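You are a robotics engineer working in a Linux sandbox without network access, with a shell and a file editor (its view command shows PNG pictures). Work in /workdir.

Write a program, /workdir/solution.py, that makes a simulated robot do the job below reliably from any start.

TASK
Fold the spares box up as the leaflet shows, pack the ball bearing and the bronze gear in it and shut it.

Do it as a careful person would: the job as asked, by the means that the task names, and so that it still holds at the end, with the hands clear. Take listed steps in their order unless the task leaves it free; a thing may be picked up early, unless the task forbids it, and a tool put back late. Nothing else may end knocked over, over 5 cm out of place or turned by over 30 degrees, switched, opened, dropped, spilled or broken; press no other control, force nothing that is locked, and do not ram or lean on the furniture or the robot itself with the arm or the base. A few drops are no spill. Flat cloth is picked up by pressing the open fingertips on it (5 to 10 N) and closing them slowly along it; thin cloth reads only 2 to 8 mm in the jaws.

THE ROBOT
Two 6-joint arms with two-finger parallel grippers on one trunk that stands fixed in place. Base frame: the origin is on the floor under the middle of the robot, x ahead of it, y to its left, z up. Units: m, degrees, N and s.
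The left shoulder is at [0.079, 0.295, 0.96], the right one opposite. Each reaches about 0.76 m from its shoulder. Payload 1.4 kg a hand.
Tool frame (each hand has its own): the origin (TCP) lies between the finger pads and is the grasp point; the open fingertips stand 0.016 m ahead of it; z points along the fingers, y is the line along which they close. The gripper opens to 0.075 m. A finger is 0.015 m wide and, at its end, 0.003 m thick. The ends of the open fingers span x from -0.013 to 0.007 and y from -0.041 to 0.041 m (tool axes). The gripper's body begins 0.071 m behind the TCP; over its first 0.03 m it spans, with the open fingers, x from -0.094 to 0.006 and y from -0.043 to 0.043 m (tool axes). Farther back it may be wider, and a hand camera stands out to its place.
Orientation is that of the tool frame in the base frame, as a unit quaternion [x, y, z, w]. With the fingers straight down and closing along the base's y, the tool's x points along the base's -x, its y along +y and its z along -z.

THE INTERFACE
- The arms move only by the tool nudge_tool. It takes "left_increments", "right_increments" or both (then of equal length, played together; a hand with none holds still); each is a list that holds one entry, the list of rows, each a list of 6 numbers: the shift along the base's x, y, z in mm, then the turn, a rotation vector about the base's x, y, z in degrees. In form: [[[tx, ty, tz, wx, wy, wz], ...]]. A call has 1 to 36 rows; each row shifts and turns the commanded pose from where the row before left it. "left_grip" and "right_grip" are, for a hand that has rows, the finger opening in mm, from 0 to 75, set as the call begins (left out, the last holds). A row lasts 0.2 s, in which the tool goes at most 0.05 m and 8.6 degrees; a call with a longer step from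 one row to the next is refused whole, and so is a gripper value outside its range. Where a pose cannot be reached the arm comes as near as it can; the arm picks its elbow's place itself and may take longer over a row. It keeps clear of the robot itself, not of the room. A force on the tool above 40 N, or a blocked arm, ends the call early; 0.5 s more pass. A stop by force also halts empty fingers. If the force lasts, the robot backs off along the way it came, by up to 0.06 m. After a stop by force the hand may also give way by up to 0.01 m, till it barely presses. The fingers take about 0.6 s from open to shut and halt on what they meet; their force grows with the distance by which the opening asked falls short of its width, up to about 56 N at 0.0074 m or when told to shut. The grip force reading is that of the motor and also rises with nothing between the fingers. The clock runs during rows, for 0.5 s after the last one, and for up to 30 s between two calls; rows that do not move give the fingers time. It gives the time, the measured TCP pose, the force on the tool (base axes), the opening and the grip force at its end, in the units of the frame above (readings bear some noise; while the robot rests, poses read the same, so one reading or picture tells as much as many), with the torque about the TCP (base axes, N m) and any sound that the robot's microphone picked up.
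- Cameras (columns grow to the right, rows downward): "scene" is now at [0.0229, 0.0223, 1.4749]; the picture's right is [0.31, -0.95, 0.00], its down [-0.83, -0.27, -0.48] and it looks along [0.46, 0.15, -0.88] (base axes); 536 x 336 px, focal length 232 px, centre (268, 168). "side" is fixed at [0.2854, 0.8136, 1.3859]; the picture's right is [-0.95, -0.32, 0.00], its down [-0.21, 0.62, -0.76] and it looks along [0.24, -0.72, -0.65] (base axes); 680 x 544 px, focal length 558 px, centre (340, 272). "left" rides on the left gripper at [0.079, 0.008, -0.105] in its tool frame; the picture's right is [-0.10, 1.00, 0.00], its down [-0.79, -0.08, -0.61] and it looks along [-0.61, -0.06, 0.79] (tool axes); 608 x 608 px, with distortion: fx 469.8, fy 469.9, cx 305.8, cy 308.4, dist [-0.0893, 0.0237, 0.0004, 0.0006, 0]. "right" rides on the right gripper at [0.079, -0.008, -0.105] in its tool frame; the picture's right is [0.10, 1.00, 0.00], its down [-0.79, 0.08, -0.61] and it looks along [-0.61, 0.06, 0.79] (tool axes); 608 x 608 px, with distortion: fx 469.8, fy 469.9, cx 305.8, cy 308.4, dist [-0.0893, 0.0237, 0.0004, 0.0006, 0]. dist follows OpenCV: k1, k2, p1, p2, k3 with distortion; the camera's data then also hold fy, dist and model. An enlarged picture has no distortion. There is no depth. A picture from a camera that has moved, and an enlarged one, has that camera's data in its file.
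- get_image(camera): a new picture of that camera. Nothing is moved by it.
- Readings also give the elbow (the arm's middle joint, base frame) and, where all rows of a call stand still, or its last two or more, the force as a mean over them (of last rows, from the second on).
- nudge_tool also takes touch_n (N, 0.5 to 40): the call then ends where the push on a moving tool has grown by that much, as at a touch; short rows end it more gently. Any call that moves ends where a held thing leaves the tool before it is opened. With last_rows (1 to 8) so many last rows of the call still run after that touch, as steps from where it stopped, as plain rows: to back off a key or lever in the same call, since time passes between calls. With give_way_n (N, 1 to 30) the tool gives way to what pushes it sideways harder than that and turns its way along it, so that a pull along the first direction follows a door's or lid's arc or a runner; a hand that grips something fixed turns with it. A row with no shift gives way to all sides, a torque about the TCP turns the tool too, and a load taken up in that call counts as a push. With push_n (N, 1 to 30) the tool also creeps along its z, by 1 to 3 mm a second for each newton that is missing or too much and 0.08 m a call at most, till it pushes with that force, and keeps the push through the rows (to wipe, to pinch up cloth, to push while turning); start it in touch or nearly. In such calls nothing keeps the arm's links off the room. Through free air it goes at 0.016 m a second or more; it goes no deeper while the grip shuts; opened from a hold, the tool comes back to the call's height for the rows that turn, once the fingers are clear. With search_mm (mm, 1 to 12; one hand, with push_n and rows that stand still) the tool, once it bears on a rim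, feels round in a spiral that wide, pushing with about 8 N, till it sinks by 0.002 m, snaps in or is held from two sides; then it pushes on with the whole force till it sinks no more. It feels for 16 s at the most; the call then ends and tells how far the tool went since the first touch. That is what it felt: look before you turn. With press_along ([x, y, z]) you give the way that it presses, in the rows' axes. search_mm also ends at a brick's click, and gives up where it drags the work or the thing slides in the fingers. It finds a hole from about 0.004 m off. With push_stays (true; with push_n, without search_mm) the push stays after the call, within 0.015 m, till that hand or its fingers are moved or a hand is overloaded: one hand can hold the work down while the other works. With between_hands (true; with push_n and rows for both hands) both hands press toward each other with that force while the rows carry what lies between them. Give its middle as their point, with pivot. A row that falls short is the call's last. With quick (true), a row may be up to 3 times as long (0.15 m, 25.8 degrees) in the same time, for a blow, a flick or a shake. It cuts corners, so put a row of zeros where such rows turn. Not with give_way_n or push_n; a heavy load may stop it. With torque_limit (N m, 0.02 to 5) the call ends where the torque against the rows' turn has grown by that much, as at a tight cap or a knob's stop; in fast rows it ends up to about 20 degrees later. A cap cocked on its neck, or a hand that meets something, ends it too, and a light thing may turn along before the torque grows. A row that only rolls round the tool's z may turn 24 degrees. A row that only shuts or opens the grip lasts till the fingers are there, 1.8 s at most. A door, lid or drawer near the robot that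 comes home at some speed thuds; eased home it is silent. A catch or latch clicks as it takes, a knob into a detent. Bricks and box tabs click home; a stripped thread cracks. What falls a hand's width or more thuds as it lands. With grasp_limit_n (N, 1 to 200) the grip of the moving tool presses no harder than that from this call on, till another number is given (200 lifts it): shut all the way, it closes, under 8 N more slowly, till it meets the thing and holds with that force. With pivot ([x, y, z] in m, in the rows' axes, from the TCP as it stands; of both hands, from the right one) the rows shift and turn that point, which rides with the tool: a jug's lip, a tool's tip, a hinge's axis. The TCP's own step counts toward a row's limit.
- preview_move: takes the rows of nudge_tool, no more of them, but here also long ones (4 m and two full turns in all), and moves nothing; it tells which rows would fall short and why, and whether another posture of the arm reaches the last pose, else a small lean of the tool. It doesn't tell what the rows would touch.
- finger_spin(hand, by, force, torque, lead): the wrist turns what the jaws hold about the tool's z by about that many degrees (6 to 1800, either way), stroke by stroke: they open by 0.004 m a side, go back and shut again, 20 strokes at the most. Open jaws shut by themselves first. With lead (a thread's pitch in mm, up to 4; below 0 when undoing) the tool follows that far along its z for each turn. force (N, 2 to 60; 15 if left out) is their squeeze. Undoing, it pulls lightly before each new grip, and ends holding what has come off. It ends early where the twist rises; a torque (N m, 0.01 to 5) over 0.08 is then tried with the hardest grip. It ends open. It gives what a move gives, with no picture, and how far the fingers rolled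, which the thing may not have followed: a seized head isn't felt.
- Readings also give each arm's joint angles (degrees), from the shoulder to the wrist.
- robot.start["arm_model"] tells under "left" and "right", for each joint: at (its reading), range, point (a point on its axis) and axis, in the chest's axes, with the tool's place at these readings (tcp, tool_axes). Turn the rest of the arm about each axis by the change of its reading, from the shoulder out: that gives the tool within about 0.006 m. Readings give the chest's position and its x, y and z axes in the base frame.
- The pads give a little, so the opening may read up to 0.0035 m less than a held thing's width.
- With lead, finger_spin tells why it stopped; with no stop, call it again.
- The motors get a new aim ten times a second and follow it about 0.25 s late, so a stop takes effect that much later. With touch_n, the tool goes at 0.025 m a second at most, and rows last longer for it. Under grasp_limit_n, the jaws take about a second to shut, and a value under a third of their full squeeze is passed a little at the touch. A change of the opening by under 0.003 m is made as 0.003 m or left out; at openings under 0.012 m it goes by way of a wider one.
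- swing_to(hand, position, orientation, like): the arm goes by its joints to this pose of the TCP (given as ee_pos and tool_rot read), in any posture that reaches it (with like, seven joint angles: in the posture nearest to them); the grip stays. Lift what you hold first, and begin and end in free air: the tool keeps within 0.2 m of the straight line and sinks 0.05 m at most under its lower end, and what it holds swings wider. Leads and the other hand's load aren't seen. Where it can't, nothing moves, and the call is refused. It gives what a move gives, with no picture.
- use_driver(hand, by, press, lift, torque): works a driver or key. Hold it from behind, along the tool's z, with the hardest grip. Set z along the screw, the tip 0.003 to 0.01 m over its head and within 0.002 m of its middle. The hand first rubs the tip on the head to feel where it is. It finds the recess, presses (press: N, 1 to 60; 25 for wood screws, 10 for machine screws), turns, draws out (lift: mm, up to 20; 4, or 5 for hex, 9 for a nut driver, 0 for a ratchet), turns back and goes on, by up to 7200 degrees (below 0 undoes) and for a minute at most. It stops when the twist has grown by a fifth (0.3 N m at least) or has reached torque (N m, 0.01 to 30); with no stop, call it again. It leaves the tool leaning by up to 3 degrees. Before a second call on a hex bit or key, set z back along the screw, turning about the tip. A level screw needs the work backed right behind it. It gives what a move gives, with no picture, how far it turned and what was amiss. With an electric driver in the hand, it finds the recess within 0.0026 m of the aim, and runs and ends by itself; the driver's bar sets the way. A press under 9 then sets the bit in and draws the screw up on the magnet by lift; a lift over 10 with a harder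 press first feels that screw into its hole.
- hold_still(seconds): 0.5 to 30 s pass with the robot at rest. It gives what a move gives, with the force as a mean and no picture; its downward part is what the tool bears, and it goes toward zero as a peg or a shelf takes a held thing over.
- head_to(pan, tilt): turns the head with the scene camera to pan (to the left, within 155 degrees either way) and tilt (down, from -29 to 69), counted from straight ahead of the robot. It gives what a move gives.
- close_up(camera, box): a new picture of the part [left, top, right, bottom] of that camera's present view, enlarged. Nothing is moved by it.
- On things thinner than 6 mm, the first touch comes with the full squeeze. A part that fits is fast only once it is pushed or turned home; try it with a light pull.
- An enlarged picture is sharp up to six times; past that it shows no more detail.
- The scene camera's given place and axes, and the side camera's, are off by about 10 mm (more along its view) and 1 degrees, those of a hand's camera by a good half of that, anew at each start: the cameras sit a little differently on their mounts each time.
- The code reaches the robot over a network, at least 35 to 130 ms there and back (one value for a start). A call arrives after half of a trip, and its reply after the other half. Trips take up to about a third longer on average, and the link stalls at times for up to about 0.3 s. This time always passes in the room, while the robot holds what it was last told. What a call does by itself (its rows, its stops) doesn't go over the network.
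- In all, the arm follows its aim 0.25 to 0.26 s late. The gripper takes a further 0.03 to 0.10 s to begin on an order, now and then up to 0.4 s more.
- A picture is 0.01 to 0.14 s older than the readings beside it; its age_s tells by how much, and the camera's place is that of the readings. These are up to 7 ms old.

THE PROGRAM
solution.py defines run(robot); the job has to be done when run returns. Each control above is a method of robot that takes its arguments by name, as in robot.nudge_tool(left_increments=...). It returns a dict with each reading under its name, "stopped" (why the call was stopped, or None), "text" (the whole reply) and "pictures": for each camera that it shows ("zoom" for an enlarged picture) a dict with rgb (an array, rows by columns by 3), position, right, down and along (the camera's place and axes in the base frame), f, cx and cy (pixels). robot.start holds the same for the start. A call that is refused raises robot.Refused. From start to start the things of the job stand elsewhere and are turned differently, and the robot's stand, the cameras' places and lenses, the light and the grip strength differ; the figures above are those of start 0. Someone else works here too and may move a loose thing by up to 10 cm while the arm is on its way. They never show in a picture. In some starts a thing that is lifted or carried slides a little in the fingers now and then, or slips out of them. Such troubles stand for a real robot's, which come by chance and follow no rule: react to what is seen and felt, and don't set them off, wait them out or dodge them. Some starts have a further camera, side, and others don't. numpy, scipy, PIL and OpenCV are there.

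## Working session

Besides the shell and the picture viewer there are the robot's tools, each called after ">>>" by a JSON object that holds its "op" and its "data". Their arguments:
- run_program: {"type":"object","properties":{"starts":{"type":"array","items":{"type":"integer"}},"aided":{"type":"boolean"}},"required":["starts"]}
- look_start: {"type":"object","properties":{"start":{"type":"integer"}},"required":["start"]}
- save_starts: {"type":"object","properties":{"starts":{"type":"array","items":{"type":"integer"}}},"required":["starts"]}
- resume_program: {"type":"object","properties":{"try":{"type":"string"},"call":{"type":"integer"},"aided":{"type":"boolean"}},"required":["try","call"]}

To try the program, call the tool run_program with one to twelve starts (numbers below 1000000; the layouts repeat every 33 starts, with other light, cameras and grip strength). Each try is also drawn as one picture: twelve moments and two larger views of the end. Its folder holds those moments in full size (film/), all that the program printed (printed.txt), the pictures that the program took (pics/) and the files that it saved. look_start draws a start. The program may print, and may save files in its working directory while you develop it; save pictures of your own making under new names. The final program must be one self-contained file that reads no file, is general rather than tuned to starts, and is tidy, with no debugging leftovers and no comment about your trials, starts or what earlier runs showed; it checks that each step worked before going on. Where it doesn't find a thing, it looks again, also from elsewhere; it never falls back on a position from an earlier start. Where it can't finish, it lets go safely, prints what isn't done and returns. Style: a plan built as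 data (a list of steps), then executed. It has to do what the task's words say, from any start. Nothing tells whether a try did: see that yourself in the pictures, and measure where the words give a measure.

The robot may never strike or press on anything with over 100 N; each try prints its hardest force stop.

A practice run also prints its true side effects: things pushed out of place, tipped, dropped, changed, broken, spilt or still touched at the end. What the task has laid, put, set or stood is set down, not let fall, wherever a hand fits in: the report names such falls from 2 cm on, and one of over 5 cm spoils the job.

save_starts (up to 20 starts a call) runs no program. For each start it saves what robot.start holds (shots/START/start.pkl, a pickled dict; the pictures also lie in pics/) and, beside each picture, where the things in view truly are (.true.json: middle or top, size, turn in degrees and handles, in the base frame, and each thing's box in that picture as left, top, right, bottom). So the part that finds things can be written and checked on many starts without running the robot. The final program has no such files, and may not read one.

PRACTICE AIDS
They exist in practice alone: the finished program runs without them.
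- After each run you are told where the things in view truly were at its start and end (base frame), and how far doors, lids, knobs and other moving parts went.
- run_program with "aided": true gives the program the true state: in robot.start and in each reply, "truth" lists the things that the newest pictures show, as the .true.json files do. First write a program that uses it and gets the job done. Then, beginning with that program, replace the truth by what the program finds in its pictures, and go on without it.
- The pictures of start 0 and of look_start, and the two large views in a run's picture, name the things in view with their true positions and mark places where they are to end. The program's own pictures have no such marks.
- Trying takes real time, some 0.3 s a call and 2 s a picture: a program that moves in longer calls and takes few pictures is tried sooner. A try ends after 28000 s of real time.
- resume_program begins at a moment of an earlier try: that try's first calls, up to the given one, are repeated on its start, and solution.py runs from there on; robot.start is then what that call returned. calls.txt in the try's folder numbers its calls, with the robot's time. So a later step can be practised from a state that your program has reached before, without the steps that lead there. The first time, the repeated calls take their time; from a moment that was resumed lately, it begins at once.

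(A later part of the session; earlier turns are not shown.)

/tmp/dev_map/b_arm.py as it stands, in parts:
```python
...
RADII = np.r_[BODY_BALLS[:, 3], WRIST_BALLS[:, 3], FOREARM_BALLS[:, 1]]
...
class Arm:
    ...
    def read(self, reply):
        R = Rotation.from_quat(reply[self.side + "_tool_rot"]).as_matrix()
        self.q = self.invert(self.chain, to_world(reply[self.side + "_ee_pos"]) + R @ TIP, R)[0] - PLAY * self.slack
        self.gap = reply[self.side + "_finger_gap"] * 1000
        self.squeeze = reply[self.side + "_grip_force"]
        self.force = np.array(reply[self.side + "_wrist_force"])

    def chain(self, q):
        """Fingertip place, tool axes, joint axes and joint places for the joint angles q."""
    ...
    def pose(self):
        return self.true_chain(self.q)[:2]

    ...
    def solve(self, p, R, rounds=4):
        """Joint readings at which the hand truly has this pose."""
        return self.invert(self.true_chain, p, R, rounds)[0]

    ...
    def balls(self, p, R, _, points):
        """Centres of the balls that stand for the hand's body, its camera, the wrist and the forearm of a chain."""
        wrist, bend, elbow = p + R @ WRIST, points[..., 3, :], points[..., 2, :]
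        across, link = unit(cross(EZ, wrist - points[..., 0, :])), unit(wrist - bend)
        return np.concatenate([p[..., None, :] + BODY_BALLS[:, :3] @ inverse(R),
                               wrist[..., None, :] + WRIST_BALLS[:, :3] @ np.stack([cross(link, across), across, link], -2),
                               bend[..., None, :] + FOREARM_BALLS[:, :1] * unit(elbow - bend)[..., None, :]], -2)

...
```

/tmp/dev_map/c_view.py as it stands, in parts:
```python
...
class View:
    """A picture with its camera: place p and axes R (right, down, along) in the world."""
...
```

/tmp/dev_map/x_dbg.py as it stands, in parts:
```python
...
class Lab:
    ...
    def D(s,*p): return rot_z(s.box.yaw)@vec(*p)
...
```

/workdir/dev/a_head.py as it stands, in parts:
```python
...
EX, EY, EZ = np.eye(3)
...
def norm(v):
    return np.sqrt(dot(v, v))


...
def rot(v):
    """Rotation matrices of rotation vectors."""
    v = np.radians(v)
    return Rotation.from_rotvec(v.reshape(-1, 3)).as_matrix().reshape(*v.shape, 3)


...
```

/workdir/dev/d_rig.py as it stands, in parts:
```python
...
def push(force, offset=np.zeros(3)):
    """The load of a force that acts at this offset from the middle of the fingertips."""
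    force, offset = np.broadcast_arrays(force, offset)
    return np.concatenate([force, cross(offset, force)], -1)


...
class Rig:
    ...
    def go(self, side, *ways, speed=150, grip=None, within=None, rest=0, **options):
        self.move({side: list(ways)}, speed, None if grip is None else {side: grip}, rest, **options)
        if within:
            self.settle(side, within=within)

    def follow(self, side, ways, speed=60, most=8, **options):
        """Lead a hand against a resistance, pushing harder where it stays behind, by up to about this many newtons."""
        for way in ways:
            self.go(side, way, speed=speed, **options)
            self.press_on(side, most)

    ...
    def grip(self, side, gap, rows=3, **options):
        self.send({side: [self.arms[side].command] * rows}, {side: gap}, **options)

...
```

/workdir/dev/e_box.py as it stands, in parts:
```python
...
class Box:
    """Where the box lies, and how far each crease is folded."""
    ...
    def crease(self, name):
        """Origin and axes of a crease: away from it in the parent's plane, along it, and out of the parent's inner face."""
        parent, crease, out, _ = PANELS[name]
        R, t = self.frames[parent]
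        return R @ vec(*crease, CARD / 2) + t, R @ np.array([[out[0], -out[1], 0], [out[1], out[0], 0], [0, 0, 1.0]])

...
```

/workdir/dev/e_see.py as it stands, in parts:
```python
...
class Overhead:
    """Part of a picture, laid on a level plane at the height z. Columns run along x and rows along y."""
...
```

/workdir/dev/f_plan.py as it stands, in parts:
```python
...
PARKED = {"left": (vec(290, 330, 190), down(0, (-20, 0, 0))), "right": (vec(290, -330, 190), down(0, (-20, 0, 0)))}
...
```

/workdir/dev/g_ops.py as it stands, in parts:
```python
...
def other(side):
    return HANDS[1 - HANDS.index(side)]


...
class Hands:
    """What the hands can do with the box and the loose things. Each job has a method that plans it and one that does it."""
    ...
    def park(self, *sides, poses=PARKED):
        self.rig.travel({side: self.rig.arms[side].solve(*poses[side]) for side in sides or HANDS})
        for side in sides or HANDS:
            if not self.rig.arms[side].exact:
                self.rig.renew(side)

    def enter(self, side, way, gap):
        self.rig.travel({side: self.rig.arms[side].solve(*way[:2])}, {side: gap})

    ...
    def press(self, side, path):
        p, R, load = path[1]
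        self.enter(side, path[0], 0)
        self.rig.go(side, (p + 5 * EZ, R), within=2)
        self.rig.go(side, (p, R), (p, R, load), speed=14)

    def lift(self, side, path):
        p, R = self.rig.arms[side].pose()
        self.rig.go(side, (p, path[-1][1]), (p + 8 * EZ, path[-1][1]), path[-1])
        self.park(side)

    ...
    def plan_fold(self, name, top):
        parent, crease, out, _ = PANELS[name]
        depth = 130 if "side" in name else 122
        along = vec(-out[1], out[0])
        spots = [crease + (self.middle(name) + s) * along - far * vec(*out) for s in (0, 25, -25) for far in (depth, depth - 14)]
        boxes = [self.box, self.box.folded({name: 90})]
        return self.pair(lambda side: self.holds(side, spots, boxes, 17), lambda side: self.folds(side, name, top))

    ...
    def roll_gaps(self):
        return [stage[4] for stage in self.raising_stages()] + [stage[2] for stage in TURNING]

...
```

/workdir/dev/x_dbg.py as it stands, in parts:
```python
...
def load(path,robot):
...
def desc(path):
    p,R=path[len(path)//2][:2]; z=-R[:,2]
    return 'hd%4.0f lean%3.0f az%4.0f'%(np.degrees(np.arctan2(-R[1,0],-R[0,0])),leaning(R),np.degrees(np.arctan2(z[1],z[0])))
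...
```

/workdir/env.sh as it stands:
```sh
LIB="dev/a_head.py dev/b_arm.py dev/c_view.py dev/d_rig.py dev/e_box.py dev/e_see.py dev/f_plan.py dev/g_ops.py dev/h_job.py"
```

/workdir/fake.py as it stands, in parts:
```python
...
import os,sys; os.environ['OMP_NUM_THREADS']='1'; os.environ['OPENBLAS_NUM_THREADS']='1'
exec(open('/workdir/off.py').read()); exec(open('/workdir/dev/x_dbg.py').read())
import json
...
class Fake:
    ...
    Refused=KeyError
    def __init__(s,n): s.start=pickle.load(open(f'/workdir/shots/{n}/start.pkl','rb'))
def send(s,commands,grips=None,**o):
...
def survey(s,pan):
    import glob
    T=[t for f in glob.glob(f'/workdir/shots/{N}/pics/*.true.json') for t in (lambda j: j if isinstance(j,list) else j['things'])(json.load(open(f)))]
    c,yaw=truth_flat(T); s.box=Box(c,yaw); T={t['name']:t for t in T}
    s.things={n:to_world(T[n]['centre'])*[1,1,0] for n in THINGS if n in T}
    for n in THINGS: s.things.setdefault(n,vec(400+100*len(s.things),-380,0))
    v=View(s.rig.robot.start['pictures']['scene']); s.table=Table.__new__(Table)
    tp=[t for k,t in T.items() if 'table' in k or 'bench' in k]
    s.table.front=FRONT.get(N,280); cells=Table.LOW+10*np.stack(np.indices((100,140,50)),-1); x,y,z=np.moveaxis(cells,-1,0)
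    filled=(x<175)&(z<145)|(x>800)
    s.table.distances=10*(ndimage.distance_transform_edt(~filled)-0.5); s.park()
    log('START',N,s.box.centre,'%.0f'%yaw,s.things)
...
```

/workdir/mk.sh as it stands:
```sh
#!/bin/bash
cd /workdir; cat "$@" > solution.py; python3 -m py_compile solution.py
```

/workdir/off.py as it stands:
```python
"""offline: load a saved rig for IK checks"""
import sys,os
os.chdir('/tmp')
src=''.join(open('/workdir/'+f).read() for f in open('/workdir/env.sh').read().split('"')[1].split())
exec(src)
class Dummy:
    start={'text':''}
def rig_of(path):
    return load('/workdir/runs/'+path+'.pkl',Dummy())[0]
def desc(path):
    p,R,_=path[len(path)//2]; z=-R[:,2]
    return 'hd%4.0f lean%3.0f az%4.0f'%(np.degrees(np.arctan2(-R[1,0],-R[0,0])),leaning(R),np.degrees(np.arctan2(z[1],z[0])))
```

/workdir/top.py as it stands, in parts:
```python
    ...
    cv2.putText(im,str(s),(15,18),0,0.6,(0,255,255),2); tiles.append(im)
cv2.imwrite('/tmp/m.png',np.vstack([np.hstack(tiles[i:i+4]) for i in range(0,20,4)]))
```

>>> {"op": "resume_program", "data": {"try": "083_start2", "call": 664, "aided": true}}

```text
start 2: the program ran to its end; ended at 1703 s after 54 calls; force stops 0; side effects: none; picture: runs/085_start2/film.png
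truly, at the start (base frame, m): spares box middle [0.451, 0.113, 0.741], turned 157.0 degrees; ball bearing middle [0.448, -0.307, 0.749], turned -127.0 degrees; spares box inside top [0.451, 0.111, 0.743], turned 157.0 degrees; bronze gear middle [0.318, -0.186, 0.748], turned -140.0 degrees; priming bung middle [0.28, 0.605, 0.756], turned -90.0 degrees; black thumb nut middle [0.345, 0.573, 0.747], turned -90.0 degrees; pump vane middle [0.415, 0.568, 0.758], turned 0.0 degrees; black thumb nut middle [0.345, 0.635, 0.747], turned -90.0 degrees; pump vane middle [0.415, 0.61, 0.758], turned 0.0 degrees; spares box right front ear middle [0.399, 0.245, 0.741], turned to 0.0 degrees (shut 90.0, open 0.0); pump vane middle [0.49, 0.568, 0.758], turned 0.0 degrees; pump vane middle [0.415, 0.652, 0.758], turned 0.0 degrees; spares box lid flap middle [0.343, -0.148, 0.742], turned to -0.4 degrees (shut 90.0, open 0.0); pump vane middle [0.49, 0.652, 0.758], turned 0.0 degrees; spares box inner wall middle [0.509, 0.252, 0.741], turned to 0.0 degrees (shut 90.0, open 0.0); spares box right side middle [0.36, 0.151, 0.741], turned to -0.0 degrees (shut 90.0, open 0.0)
truly, at the end (base frame, m): spares box middle [0.394, 0.018, 0.741], turned 172.0 degrees; ball bearing middle [0.334, -0.431, 0.749], turned -127.0 degrees; spares box inside top [0.394, 0.016, 0.743], turned 172.0 degrees; bronze gear middle [0.419, -0.392, 0.748], turned -141.0 degrees; spares box lid flap middle [0.356, -0.262, 0.742], turned to 0.0 degrees (shut 90.0, open 0.0); spares box right lid wing middle [0.279, -0.164, 0.742], turned to 0.0 degrees (shut 90.0, open 0.0); spares box lid middle [0.368, -0.174, 0.742], turned to -0.2 degrees (shut 90.0, open 0.0); spares box wall top middle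 [0.409, 0.12, 0.78], turned to 53.4 degrees (shut 90.0, open 0.0); spares box inner wall middle [0.406, 0.103, 0.798], turned to 33.1 degrees (shut 90.0, open 0.0); spares box right front ear middle [0.358, 0.097, 0.763], turned to 89.5 degrees (shut 90.0, open 0.0); spares box left lid wing middle [0.456, -0.189, 0.742], turned to 0.2 degrees (shut 90.0, open 0.0); spares box front wall middle [0.407, 0.107, 0.759], turned to 51.6 degrees (shut 90.0, open 0.0); black thumb nut middle [0.345, 0.573, 0.747], turned -90.0 degrees; priming bung middle [0.28, 0.605, 0.756], turned -90.0 degrees; spares box back wall middle [0.381, -0.081, 0.742], turned to 0.2 degrees (shut 90.0, open 0.0); spares box right back ear middle [0.335, -0.045, 0.763], turned to 95.8 degrees (shut 90.0, open 0.0)
truly, parts that move: spares box right front ear turns from 90 (shut) to 0 (open) degrees: 0 at the start, 0 to 94.8 on the way, 89.5 at the end; spares box lid flap turns from 90 (shut) to 0 (open) degrees: -0.4 at the start, -0.4 to 0 on the way, 0 at the end; spares box inner wall turns from 90 (shut) to 0 (open) degrees: 0 at the start, 0 to 63.7 on the way, 33.1 at the end; spares box right side turns from 90 (shut) to 0 (open) degrees: -0 at the start, -0 to 91.9 on the way, 91.6 at the end; spares box right lid wing turns from 90 (shut) to 0 (open) degrees: 0 at the start, 0 to 0 on the way, 0 at the end; spares box lid turns from 90 (shut) to 0 (open) degrees: -0.1 at the start, -0.2 to -0.1 on the way, -0.2 at the end; spares box left lid wing turns from 90 (shut) to 0 (open) degrees: 0.2 at the start, 0.2 to 0.2 on the way, 0.2 at the end; spares box wall top turns from 90 (shut) to 0 (open) degrees: 0.2 at the start, 0 to 95.9 on the way, 53.4 at the end
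```

```bash
cd /workdir; ./L
```

```text
/workdir/runs/085_start2
wall 13:53:25
 667 1641 w   3 == roll the front wall over the ears
 667 1641 w   3   > roll  0.73 L hd  -8 lean 15 az  82 | hd -30 lean 12 az-120
     f0674 s L p[   9.1 -178.5    8.2] e[-1.3  0.5  0.2] r[-0.  0.  0.] F[ 0.  3. -5.] g0.0 s41 RS 92 LS 87 RFE 95 LFE 93 FW 0 TOP 0 IW 19
     f0676 s L p[  10.7 -178.7    3.3] e[0.2 0.4 0.3] r[-0. -0.  0.] F[-0.  1. -3.] g0.0 s40 RS 92 LS 87 RFE 95 LFE 93 FW 0 TOP 0 IW 19
     f0679 f L p[   9.8 -155.3   32.7] e[-0.9  5.8  1.5] r[ 1.  0. -0.] F[0. 1. 4.] g0.0 s40 RS 92 LS 87 RFE 95 LFE 93 FW 10 TOP 6 IW 30
     f0681 f L p[  10.3 -146.4   45.5] e[-0.9  3.6  0. ] r[ 1.  0. -0.] F[0. 0. 2.] g0.0 s40 RS 92 LS 87 RFE 95 LFE 93 FW 17 TOP 8 IW 34
     f0683 f L p[  10.1 -133.7   58.6] e[-1.8 -2.1 -0.9] r[-0.  0. -0.] F[0. 1. 2.] g0.0 s40 RS 92 LS 87 RFE 95 LFE 93 FW 28 TOP 9 IW 36
     f0685 f L p[   9.7 -119.5   70.1] e[-2.4 -2.5  3.1] r[-0.  0.  0.] F[ 0.  2. -0.] g19.8 s0 RS 92 LS 87 RFE 95 LFE 92 FW 46 TOP 11 IW 40
     f0687 f L p[  11.1 -105.3   72.1] e[ 0.7 -1.1  2.1] r[-0.  0.  0.] F[ 1.  2. -4.] g41.7 s0 RS 92 LS 87 RFE 95 LFE 92 FW 67 TOP 10 IW 37
     f0689 f L p[ 11.6 -79.6  66.6] e[ 1.6  2.  -1.4] r[-0. -0. -0.] F[-0.  3. -4.] g41.7 s0 RS 92 LS 87 RFE 95 LFE 92 FW 91 TOP 9 IW 35
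     f0691 f L p[ 12.  -69.2  52.8] e[ 2.   1.3 -1.2] r[ 0. -1.  0.] F[  0.   5. -10.] g41.6 s0 RS 92 LS 87 RFE 95 LFE 94 FW 91 TOP 31 IW 48
     f0693 f L p[ 12.1 -68.3  42.4] e[ 2.1  0.2 -2.6] r[ 0. -0.  0.] F[  0.   3. -10.] g41.8 s0 RS 92 LS 87 RFE 95 LFE 94 FW 91 TOP 53 IW 48
     f0695 f L p[ 12.1 -64.   36.6] e[ 2.1  1.5 -2.4] r[ 0. -0.  0.] F[ 0.  2. -9.] g38.0 s1 RS 92 LS 87 RFE 95 LFE 93 FW 91 TOP 65 IW 48
     f0697 f L p[ 11.4 -62.4  35.7] e[1.4 2.1 0.7] r[ 0. -1. -0.] F[ 0.  1. -6.] g30.2 s2 RS 92 LS 87 RFE 95 LFE 93 FW 90 TOP 71 IW 49
   ## STOPPED stopped in row 2 (left hand): the held thing left the tool; the commanded pose is now the measured one
     f0700 f L p[ 10.7 -66.   35.6] e[0. 0. 0.] r F[ 0.  0. -1.] g23.1 s3 RS 92 LS 88 RFE 94 LFE 93 FW 90 TOP 82 IW 52
   ## STOPPED stopped in row 3 (left hand): the held thing left the tool; the commanded pose is now the measured one
     f0703 f L p[ 10.6 -69.3  35.1] e[0. 0. 0.] r F[ 0. -0. -1.] g16.4 s6 RS 92 LS 90 RFE 90 LFE 90 FW 89 TOP 96 IW 56
     f0705 f L p[ 10.9 -70.5  34.2] e[0.9 2.7 2.2] r[ 1. -0. -0.] F[-1.  0. -5.] g13.8 s31 RS 92 LS 90 RFE 90 LFE 90 FW 89 TOP 96 IW 63
     f0707 g L p[ 10.8 -70.2  34.2] e[0.8 3.  2.2] r[ 1. -0. -0.] F[-1.  0. -5.] g13.6 s52 RS 92 LS 90 RFE 90 LFE 90 FW 89 TOP 95 IW 64
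     f0709 g L p[  9.4 -66.6  33.4] e[-0.6  6.6  1.4] r[1. 0. 0.] F[-1. -0. -4.] g29.6 s0 RS 92 LS 89 RFE 90 LFE 89 FW 86 TOP 87 IW 47
 717 1701 w  87    box (410 22 172) d(16.0 4.5 -0.1) RS 89/92? LS 88/87? RBE 97/96 LBE 98/97? RFE 91/90 LFE 88/89 FW 52/52 TOP 52/53 IW 38/33 ag 0.63 1.9s
 717 1701 w  87   > roll  1.08 L hd  -8 lean 15 az  82 | hd -44 lean 12 az -90
QUIT
 718 1701 w  89 box [394, 18, 1] 172.0 RS 92? LS 87? RBE 96 LBE 97? RFE 90 LFE 89 FW 52 TOP 53 IW 33
wall 13:54:54
```

```bash
cd /workdir; cat > dev/cfg.py <<'E'
RESUME='083_start2/k0570'; PATCH=(664,'roll the front wall over the ears'); FILM=('roll',); QUIT=lambda b: True
TURNING = ((6, 54, 42, 15, (3.5, 3)), (8, 44, 42, 15, (2, 4.5)), (11, 34, 42, 15, (2, 6)), (14, 24, 38, 12, (1, 7)),
           (14, 16, 34, 6, (1, 7)), (13, 12, 30, 0, (1, 6)))
def roll(self, choice):
        _, side, path, _, hold = choice
        rig, arm, (p, R, _), gaps = self.rig, self.rig.arms[side], path[1], self.roll_gaps()
        inward = -self.box.crease("front wall")[1][:, 0]
        self.press(other(side), hold)
        self.enter(side, path[0], gaps[0])
        rig.go(side, (p + 5 * EZ, R), within=2)
        rig.go(side, path[1], within=1.5)
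        rig.go(side, (p + 10 * inward, R, push(2 * inward)), speed=20)
        for way, gap in zip(path[2:-1], gaps):
            with suppress(Slipped):
                rig.follow(side, [way], grip=gap, most=3 if gap else 1, speed=40)
        p,R,_=path[-2]; along=self.box.crease("front wall")[1][:,1]; base=p-13*inward-12*EZ
        def at(far,z,lean,down=2): return base+far*inward+z*EZ, rot(lean*along)@R, push(-down*EZ)
        def step(gap,*a):
            with suppress(Slipped): rig.follow(side,[at(*a)],grip=gap,most=2,speed=30)
        arm.trim=np.zeros(6)
        step(24,10,12,0); step(17,6,12,0); step(0,4,12,0); rig.grip(side,0,rows=6)
        self.lift(other(side), hold)
        if arm.gap>12:
            step(30,13,12,0,4); step(30,16,13,-14,4); step(23,12,13,-14,5); step(0,9,13,-14,6); step(0,6,13,-7,6); step(0,3.3,13,0,4); step(0,3.3,13,4,2)
        arm.trim = np.zeros(6)
        rig.grip(side, 30)
        rig.go(side, arm.pose())
        rig.go(side, path[-1])
        self.park(side)
Hands.roll=roll
E
. ./env.sh; ./mk.sh $LIB dev/x_dbg.py dev/driver.py dev/cfg.py
```

```text
(no output)
```

>>> {"op": "resume_program", "data": {"try": "083_start2", "call": 664, "aided": true}}

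```text
start 2: the program ran to its end; ended at 1664 s after 14 calls; force stops 0; side effects: none; picture: runs/086_start2/film.png
truly, at the start (base frame, m): spares box middle [0.451, 0.113, 0.741], turned 157.0 degrees; ball bearing middle [0.448, -0.307, 0.749], turned -127.0 degrees; spares box inside top [0.451, 0.111, 0.743], turned 157.0 degrees; bronze gear middle [0.318, -0.186, 0.748], turned -140.0 degrees; priming bung middle [0.28, 0.605, 0.756], turned -90.0 degrees; black thumb nut middle [0.345, 0.573, 0.747], turned -90.0 degrees; pump vane middle [0.415, 0.568, 0.758], turned 0.0 degrees; black thumb nut middle [0.345, 0.635, 0.747], turned -90.0 degrees; pump vane middle [0.415, 0.61, 0.758], turned 0.0 degrees; spares box right front ear middle [0.399, 0.245, 0.741], turned to 0.0 degrees (shut 90.0, open 0.0); pump vane middle [0.49, 0.568, 0.758], turned 0.0 degrees; pump vane middle [0.415, 0.652, 0.758], turned 0.0 degrees; spares box lid flap middle [0.343, -0.148, 0.742], turned to -0.4 degrees (shut 90.0, open 0.0); pump vane middle [0.49, 0.652, 0.758], turned 0.0 degrees; spares box inner wall middle [0.509, 0.252, 0.741], turned to 0.0 degrees (shut 90.0, open 0.0); spares box right side middle [0.36, 0.151, 0.741], turned to -0.0 degrees (shut 90.0, open 0.0)
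truly, at the end (base frame, m): spares box middle [0.393, 0.023, 0.741], turned 175.0 degrees; ball bearing middle [0.334, -0.431, 0.749], turned -127.0 degrees; spares box inside top [0.393, 0.021, 0.743], turned 175.0 degrees; bronze gear middle [0.419, -0.392, 0.748], turned -141.0 degrees; spares box lid flap middle [0.369, -0.259, 0.742], turned to 0.0 degrees (shut 90.0, open 0.0); spares box right lid wing middle [0.287, -0.165, 0.742], turned to 0.0 degrees (shut 90.0, open 0.0); spares box lid middle [0.376, -0.17, 0.742], turned to -0.1 degrees (shut 90.0, open 0.0); spares box inner wall middle [0.406, 0.172, 0.749], turned to 18.7 degrees (shut 90.0, open 0.0); spares box wall top middle [0.404, 0.147, 0.742], turned to 0.2 degrees (shut 90.0, open 0.0); spares box right front ear middle [0.352, 0.097, 0.763], turned to 94.7 degrees (shut 90.0, open 0.0); spares box left lid wing middle [0.465, -0.18, 0.742], turned to 0.2 degrees (shut 90.0, open 0.0); spares box front wall middle [0.402, 0.122, 0.742], turned to 0.1 degrees (shut 90.0, open 0.0); black thumb nut middle [0.345, 0.573, 0.747], turned -90.0 degrees; priming bung middle [0.28, 0.605, 0.756], turned -90.0 degrees; spares box back wall middle [0.385, -0.076, 0.742], turned to 0.1 degrees (shut 90.0, open 0.0); spares box right back ear middle [0.337, -0.043, 0.763], turned to 95.8 degrees (shut 90.0, open 0.0)
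truly, parts that move: spares box right front ear turns from 90 (shut) to 0 (open) degrees: 0 at the start, 0 to 94.8 on the way, 94.7 at the end; spares box lid flap turns from 90 (shut) to 0 (open) degrees: -0.4 at the start, -0.4 to 0 on the way, 0 at the end; spares box inner wall turns from 90 (shut) to 0 (open) degrees: 0 at the start, 0 to 18.7 on the way, 18.7 at the end; spares box right side turns from 90 (shut) to 0 (open) degrees: -0 at the start, -0 to 91.9 on the way, 91.9 at the end; spares box right lid wing turns from 90 (shut) to 0 (open) degrees: 0 at the start, 0 to 0 on the way, 0 at the end; spares box lid turns from 90 (shut) to 0 (open) degrees: -0.1 at the start, -0.1 to -0.1 on the way, -0.1 at the end; spares box left lid wing turns from 90 (shut) to 0 (open) degrees: 0.2 at the start, 0.2 to 0.2 on the way, 0.2 at the end; spares box wall top turns from 90 (shut) to 0 (open) degrees: 0.2 at the start, 0.2 to 0.2 on the way, 0.2 at the end
```

```bash
cd /workdir; ./L | tail -n +11
```

```text
(no output)
```

```bash
cd /workdir; ./L
```

```text
/workdir/runs/086_start2
wall 13:57:49
 667 1641 w   3 == roll the front wall over the ears
 667 1641 w   3    place 0.97 (400 35 205) 0s
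 667 1641 w   3   > slide  1.28 L hd -76 lean  0 az-180 
 677 1663 w  23    box (409 27 175) d(15.8 4.3 -0.0) RS 90/92? LS 88/87? RBE 97/96 LBE 98/97? RFE 96/95 LFE 93/92 TOP 11/0! IW 0/19! ag 0.61 0.9s
 677 1663 w  23   > slide  1.28 L hd -75 lean  0 az-180 
QUIT
 678 1663 w  24 box [393, 23, 1] 175.0 RS 92? LS 87? RBE 96 LBE 97? RFE 95 LFE 92 IW 19
wall 13:58:14
```

```bash
cd /workdir; echo 'Bench.prepared=lambda s,plan,st: plan()' >> dev/cfg.py; . ./env.sh; ./mk.sh $LIB dev/x_dbg.py dev/driver.py dev/cfg.py
```

```text
(no output)
```

>>> {"op": "resume_program", "data": {"try": "083_start2", "call": 664, "aided": true}}

```text
start 2: the program ran to its end; ended at 1712 s after 56 calls; force stops 0; side effects: none; picture: runs/087_start2/film.png
truly, at the start (base frame, m): spares box middle [0.451, 0.113, 0.741], turned 157.0 degrees; ball bearing middle [0.448, -0.307, 0.749], turned -127.0 degrees; spares box inside top [0.451, 0.111, 0.743], turned 157.0 degrees; bronze gear middle [0.318, -0.186, 0.748], turned -140.0 degrees; priming bung middle [0.28, 0.605, 0.756], turned -90.0 degrees; black thumb nut middle [0.345, 0.573, 0.747], turned -90.0 degrees; pump vane middle [0.415, 0.568, 0.758], turned 0.0 degrees; black thumb nut middle [0.345, 0.635, 0.747], turned -90.0 degrees; pump vane middle [0.415, 0.61, 0.758], turned 0.0 degrees; spares box right front ear middle [0.399, 0.245, 0.741], turned to 0.0 degrees (shut 90.0, open 0.0); pump vane middle [0.49, 0.568, 0.758], turned 0.0 degrees; pump vane middle [0.415, 0.652, 0.758], turned 0.0 degrees; spares box lid flap middle [0.343, -0.148, 0.742], turned to -0.4 degrees (shut 90.0, open 0.0); pump vane middle [0.49, 0.652, 0.758], turned 0.0 degrees; spares box inner wall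 middle [0.509, 0.252, 0.741], turned to 0.0 degrees (shut 90.0, open 0.0); spares box right side middle [0.36, 0.151, 0.741], turned to -0.0 degrees (shut 90.0, open 0.0)
truly, at the end (base frame, m): spares box middle [0.395, 0.02, 0.741], turned 172.0 degrees; ball bearing middle [0.334, -0.431, 0.749], turned -127.0 degrees; spares box inside top [0.395, 0.018, 0.743], turned 172.0 degrees; bronze gear middle [0.419, -0.392, 0.748], turned -141.0 degrees; spares box lid flap middle [0.355, -0.26, 0.742], turned to 0.0 degrees (shut 90.0, open 0.0); spares box right lid wing middle [0.279, -0.162, 0.742], turned to 0.0 degrees (shut 90.0, open 0.0); spares box lid middle [0.367, -0.171, 0.741], turned to -0.0 degrees (shut 90.0, open 0.0); spares box left lid wing middle [0.455, -0.187, 0.742], turned to 0.2 degrees (shut 90.0, open 0.0); spares box wall top middle [0.405, 0.093, 0.788], turned to 69.9 degrees (shut 90.0, open 0.0); black thumb nut middle [0.345, 0.573, 0.747], turned -90.0 degrees; spares box front wall middle [0.406, 0.096, 0.764], turned to 89.7 degrees (shut 90.0, open 0.0); spares box inner wall middle [0.405, 0.089, 0.767], turned to 108.4 degrees (shut 90.0, open 0.0); priming bung middle [0.28, 0.605, 0.756], turned -90.0 degrees; spares box back wall middle [0.381, -0.078, 0.742], turned to 0.0 degrees (shut 90.0, open 0.0); spares box right back ear middle [0.335, -0.043, 0.763], turned to 95.8 degrees (shut 90.0, open 0.0); spares box right side middle [0.32, 0.031, 0.764], turned to 91.6 degrees (shut 90.0, open 0.0)
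truly, parts that move: spares box right front ear turns from 90 (shut) to 0 (open) degrees: 0 at the start, 0 to 94.8 on the way, 89.6 at the end; spares box lid flap turns from 90 (shut) to 0 (open) degrees: -0.4 at the start, -0.4 to 0 on the way, 0 at the end; spares box inner wall turns from 90 (shut) to 0 (open) degrees: 0 at the start, 0 to 108.7 on the way, 108.4 at the end; spares box right side turns from 90 (shut) to 0 (open) degrees: -0 at the start, -0 to 91.9 on the way, 91.6 at the end; spares box right lid wing turns from 90 (shut) to 0 (open) degrees: 0 at the start, 0 to 0 on the way, 0 at the end; spares box lid turns from 90 (shut) to 0 (open) degrees: -0.1 at the start, -0.2 to -0 on the way, -0 at the end; spares box left lid wing turns from 90 (shut) to 0 (open) degrees: 0.2 at the start, 0.2 to 0.2 on the way, 0.2 at the end; spares box wall top turns from 90 (shut) to 0 (open) degrees: 0.2 at the start, 0.1 to 94.4 on the way, 69.9 at the end
```

```bash
cd /workdir; ./L | sed '5,11d'
```

```text
/workdir/runs/087_start2
wall 13:59:23
 667 1641 w   3 == roll the front wall over the ears
 667 1641 w   3   > roll  0.45 L hd -11 lean 19 az  43 | hd 136 lean 12 az -90
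     f0688 f L p[  9.4 -80.6  67.9] e[ 3.8  1.3 -1.2] r[ 0. -1. -0.] F[ 0.  4. -3.] g41.6 s0 RS 92 LS 87 RFE 95 LFE 93 FW 91 TOP 9 IW 34
     f0690 f L p[  8.4 -70.4  55.2] e[8.4 0.1 1.2] r[-0. -2. -0.] F[-1.  5. -5.] g41.6 s0 RS 92 LS 87 RFE 95 LFE 94 FW 91 TOP 32 IW 46
     f0692 f L p[  5.7 -65.4  39.7] e[ 5.7  3.1 -4.3] r[ 0. -1. -0.] F[ 0.  2. -9.] g41.9 s0 RS 92 LS 87 RFE 95 LFE 94 FW 91 TOP 64 IW 45
     f0694 f L p[ -7.2 -59.6  23.7] e[ -7.2   5.9 -10.3] r[ 1.  2. -0.] F[ 1.  1. -7.] g41.9 s1 RS 92 LS 88 RFE 95 LFE 89 FW 87 TOP 82 IW 46
     f0696 f L p[ -6.4 -61.9  19.9] e[-6.4  0.6 -4.1] r[0. 2. 0.] F[ 0. -1. -4.] g38.1 s1 RS 92 LS 89 RFE 92 LFE 89 FW 87 TOP 88 IW 48
     f0698 f L p[ -3.8 -61.5  10.8] e[-3.8  1.  -5.2] r[0. 1. 0.] F[ 1. -2. -4.] g33.9 s1 RS 92 LS 89 RFE 90 LFE 90 FW 88 TOP 92 IW 54
     f0700 f L p[ -3.3 -64.    9.2] e[-3.3 -0.5 -2.8] r[0. 1. 0.] F[ 1. -1. -3.] g27.9 s1 RS 92 LS 90 RFE 90 LFE 90 FW 88 TOP 94 IW 60
   ## STOPPED stopped in row 3 (left hand): the held thing left the tool; the commanded pose is now the measured one
     f0703 f L p[ -2.5 -65.3   8.6] e[0. 0. 0.] r F[ 0. -0. -2.] g23.9 s1 RS 92 LS 88 RFE 90 LFE 89 FW 88 TOP 77 IW 84
     f0705 f L p[ -2.5 -72.9   9.3] e[-2.5 -2.4 -2.7] r[-1.  0.  0.] F[ 0. -1. -2.] g17.2 s0 RS 92 LS 88 RFE 90 LFE 90 FW 90 TOP 70 IW 105
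     f0707 f L p[ -2.3 -72.9   9.2] e[-2.3 -0.4 -2.8] r[-0.  1. -0.] F[-0. -0. -2.] g8.4 s52 RS 92 LS 88 RFE 90 LFE 90 FW 90 TOP 72 IW 108
     f0709 g L p[ -2.3 -72.9   9.2] e[-2.3 -0.4 -2.8] r[-0.  1. -0.] F[-0. -0. -2.] g8.4 s52 RS 92 LS 88 RFE 90 LFE 90 FW 90 TOP 72 IW 108
     f0714 g L p[ -2.7 -74.2   9.9] e[-2.7 -1.7 -2.1] r[-0.  1. -0.] F[ 0. -0. -2.] g30.4 s0 RS 92 LS 88 RFE 90 LFE 90 FW 90 TOP 70 IW 108
 719 1710 w 104    box (411 24 172) d(15.8 4.1 -0.1) RBE 97/96 LBE 98/97? TOP 92/70! IW 86/108! ag 0.66 1.4s
 719 1710 w 104 == press the tabs home
 719 1710 w 104   > seat  1.23 L hd  -0 lean  0 az-180 
QUIT
 720 1710 w 106 box [395, 20, 1] 172.0 RS 92 LS 88? RBE 96 LBE 97? RFE 90 LFE 90? FW 90 TOP 70 IW 108
wall 14:01:08
```

```bash
cd /workdir; cat >> off.py <<'E'
exec(open('/workdir/dev/x_dbg.py').read())
E
sed -i "s/; exec(open('\/workdir\/dev\/x_dbg.py').read())//" fake.py
cat > /tmp/a.py <<'E'
exec(open('/workdir/off.py').read())
ims=[]
for n in range(20):
    st=pickle.load(open(f'/workdir/shots/{n}/start.pkl','rb')); v=View(st['pictures']['scene'])
    top=Overhead(v,(150,-800),(800,-100),2.5); im=np.nan_to_num(top.rgb).astype(np.uint8)[:,:,::-1].copy()
    for y in(-400,-500,-600): im[int((y+800)/2.5),::3]=(0,255,0)
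    im=im[::-1,::-1].transpose(1,0,2).copy(); cv2.putText(im,str(n),(3,15),0,0.6,(0,255,255),2); ims.append(im)
cv2.imwrite('/tmp/m.png',np.vstack([np.hstack(ims[i:i+5]) for i in range(0,20,5)]))
(b,k),spy=load('/workdir/runs/083_start2/k0570.pkl',Dummy())
d=pickle.load(open('/workdir/runs/083_start2/v0785.pkl','rb')); b.box=Box(*d[3])
c=b.plan_fold('right side',97); print(c.score,c.side,desc(c.path),desc(c.second))
A,H=b.rig.arms[c.side],b.rig.arms[other(c.side)]
qh=H.solve(*c.second[1][:2]); hb=H.balls(*H.chain(qh)); q0=A.solve(*PARKED[c.side]); q1=A.solve(*c.path[0][:2]); print(qh,q0,q1)
for t in np.arange(0,1.01,0.1):
    wb=A.balls(*A.chain(q0+t*(q1-q0))); D=norm(wb[:,None]-hb[None])-RADII[:,None]-RADII[None]; print('%.1f %.0f'%(t,D.min()),np.unravel_index(D.argmin(),D.shape))
E
python3 /tmp/a.py
```

```text
0.9154786391472723 left hd -92 lean 24 az 150 hd 120 lean 24 az -60
[ 37.2  54.1  74.8  43.3  65.6 -79.1] [ -8.4 -24.5 130.4  51.6  86.6 -10.8] [ 59.3  11.  123.8  21.  100.  -35.3]
0.0 279 (np.int64(0), np.int64(17))
0.1 244 (np.int64(0), np.int64(17))
0.2 209 (np.int64(0), np.int64(17))
0.3 173 (np.int64(0), np.int64(17))
0.4 137 (np.int64(0), np.int64(17))
0.5 106 (np.int64(0), np.int64(17))
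0.6 84 (np.int64(0), np.int64(17))
0.7 56 (np.int64(4), np.int64(17))
0.8 49 (np.int64(4), np.int64(17))
0.9 52 (np.int64(15), np.int64(19))
1.0 41 (np.int64(15), np.int64(19))
```

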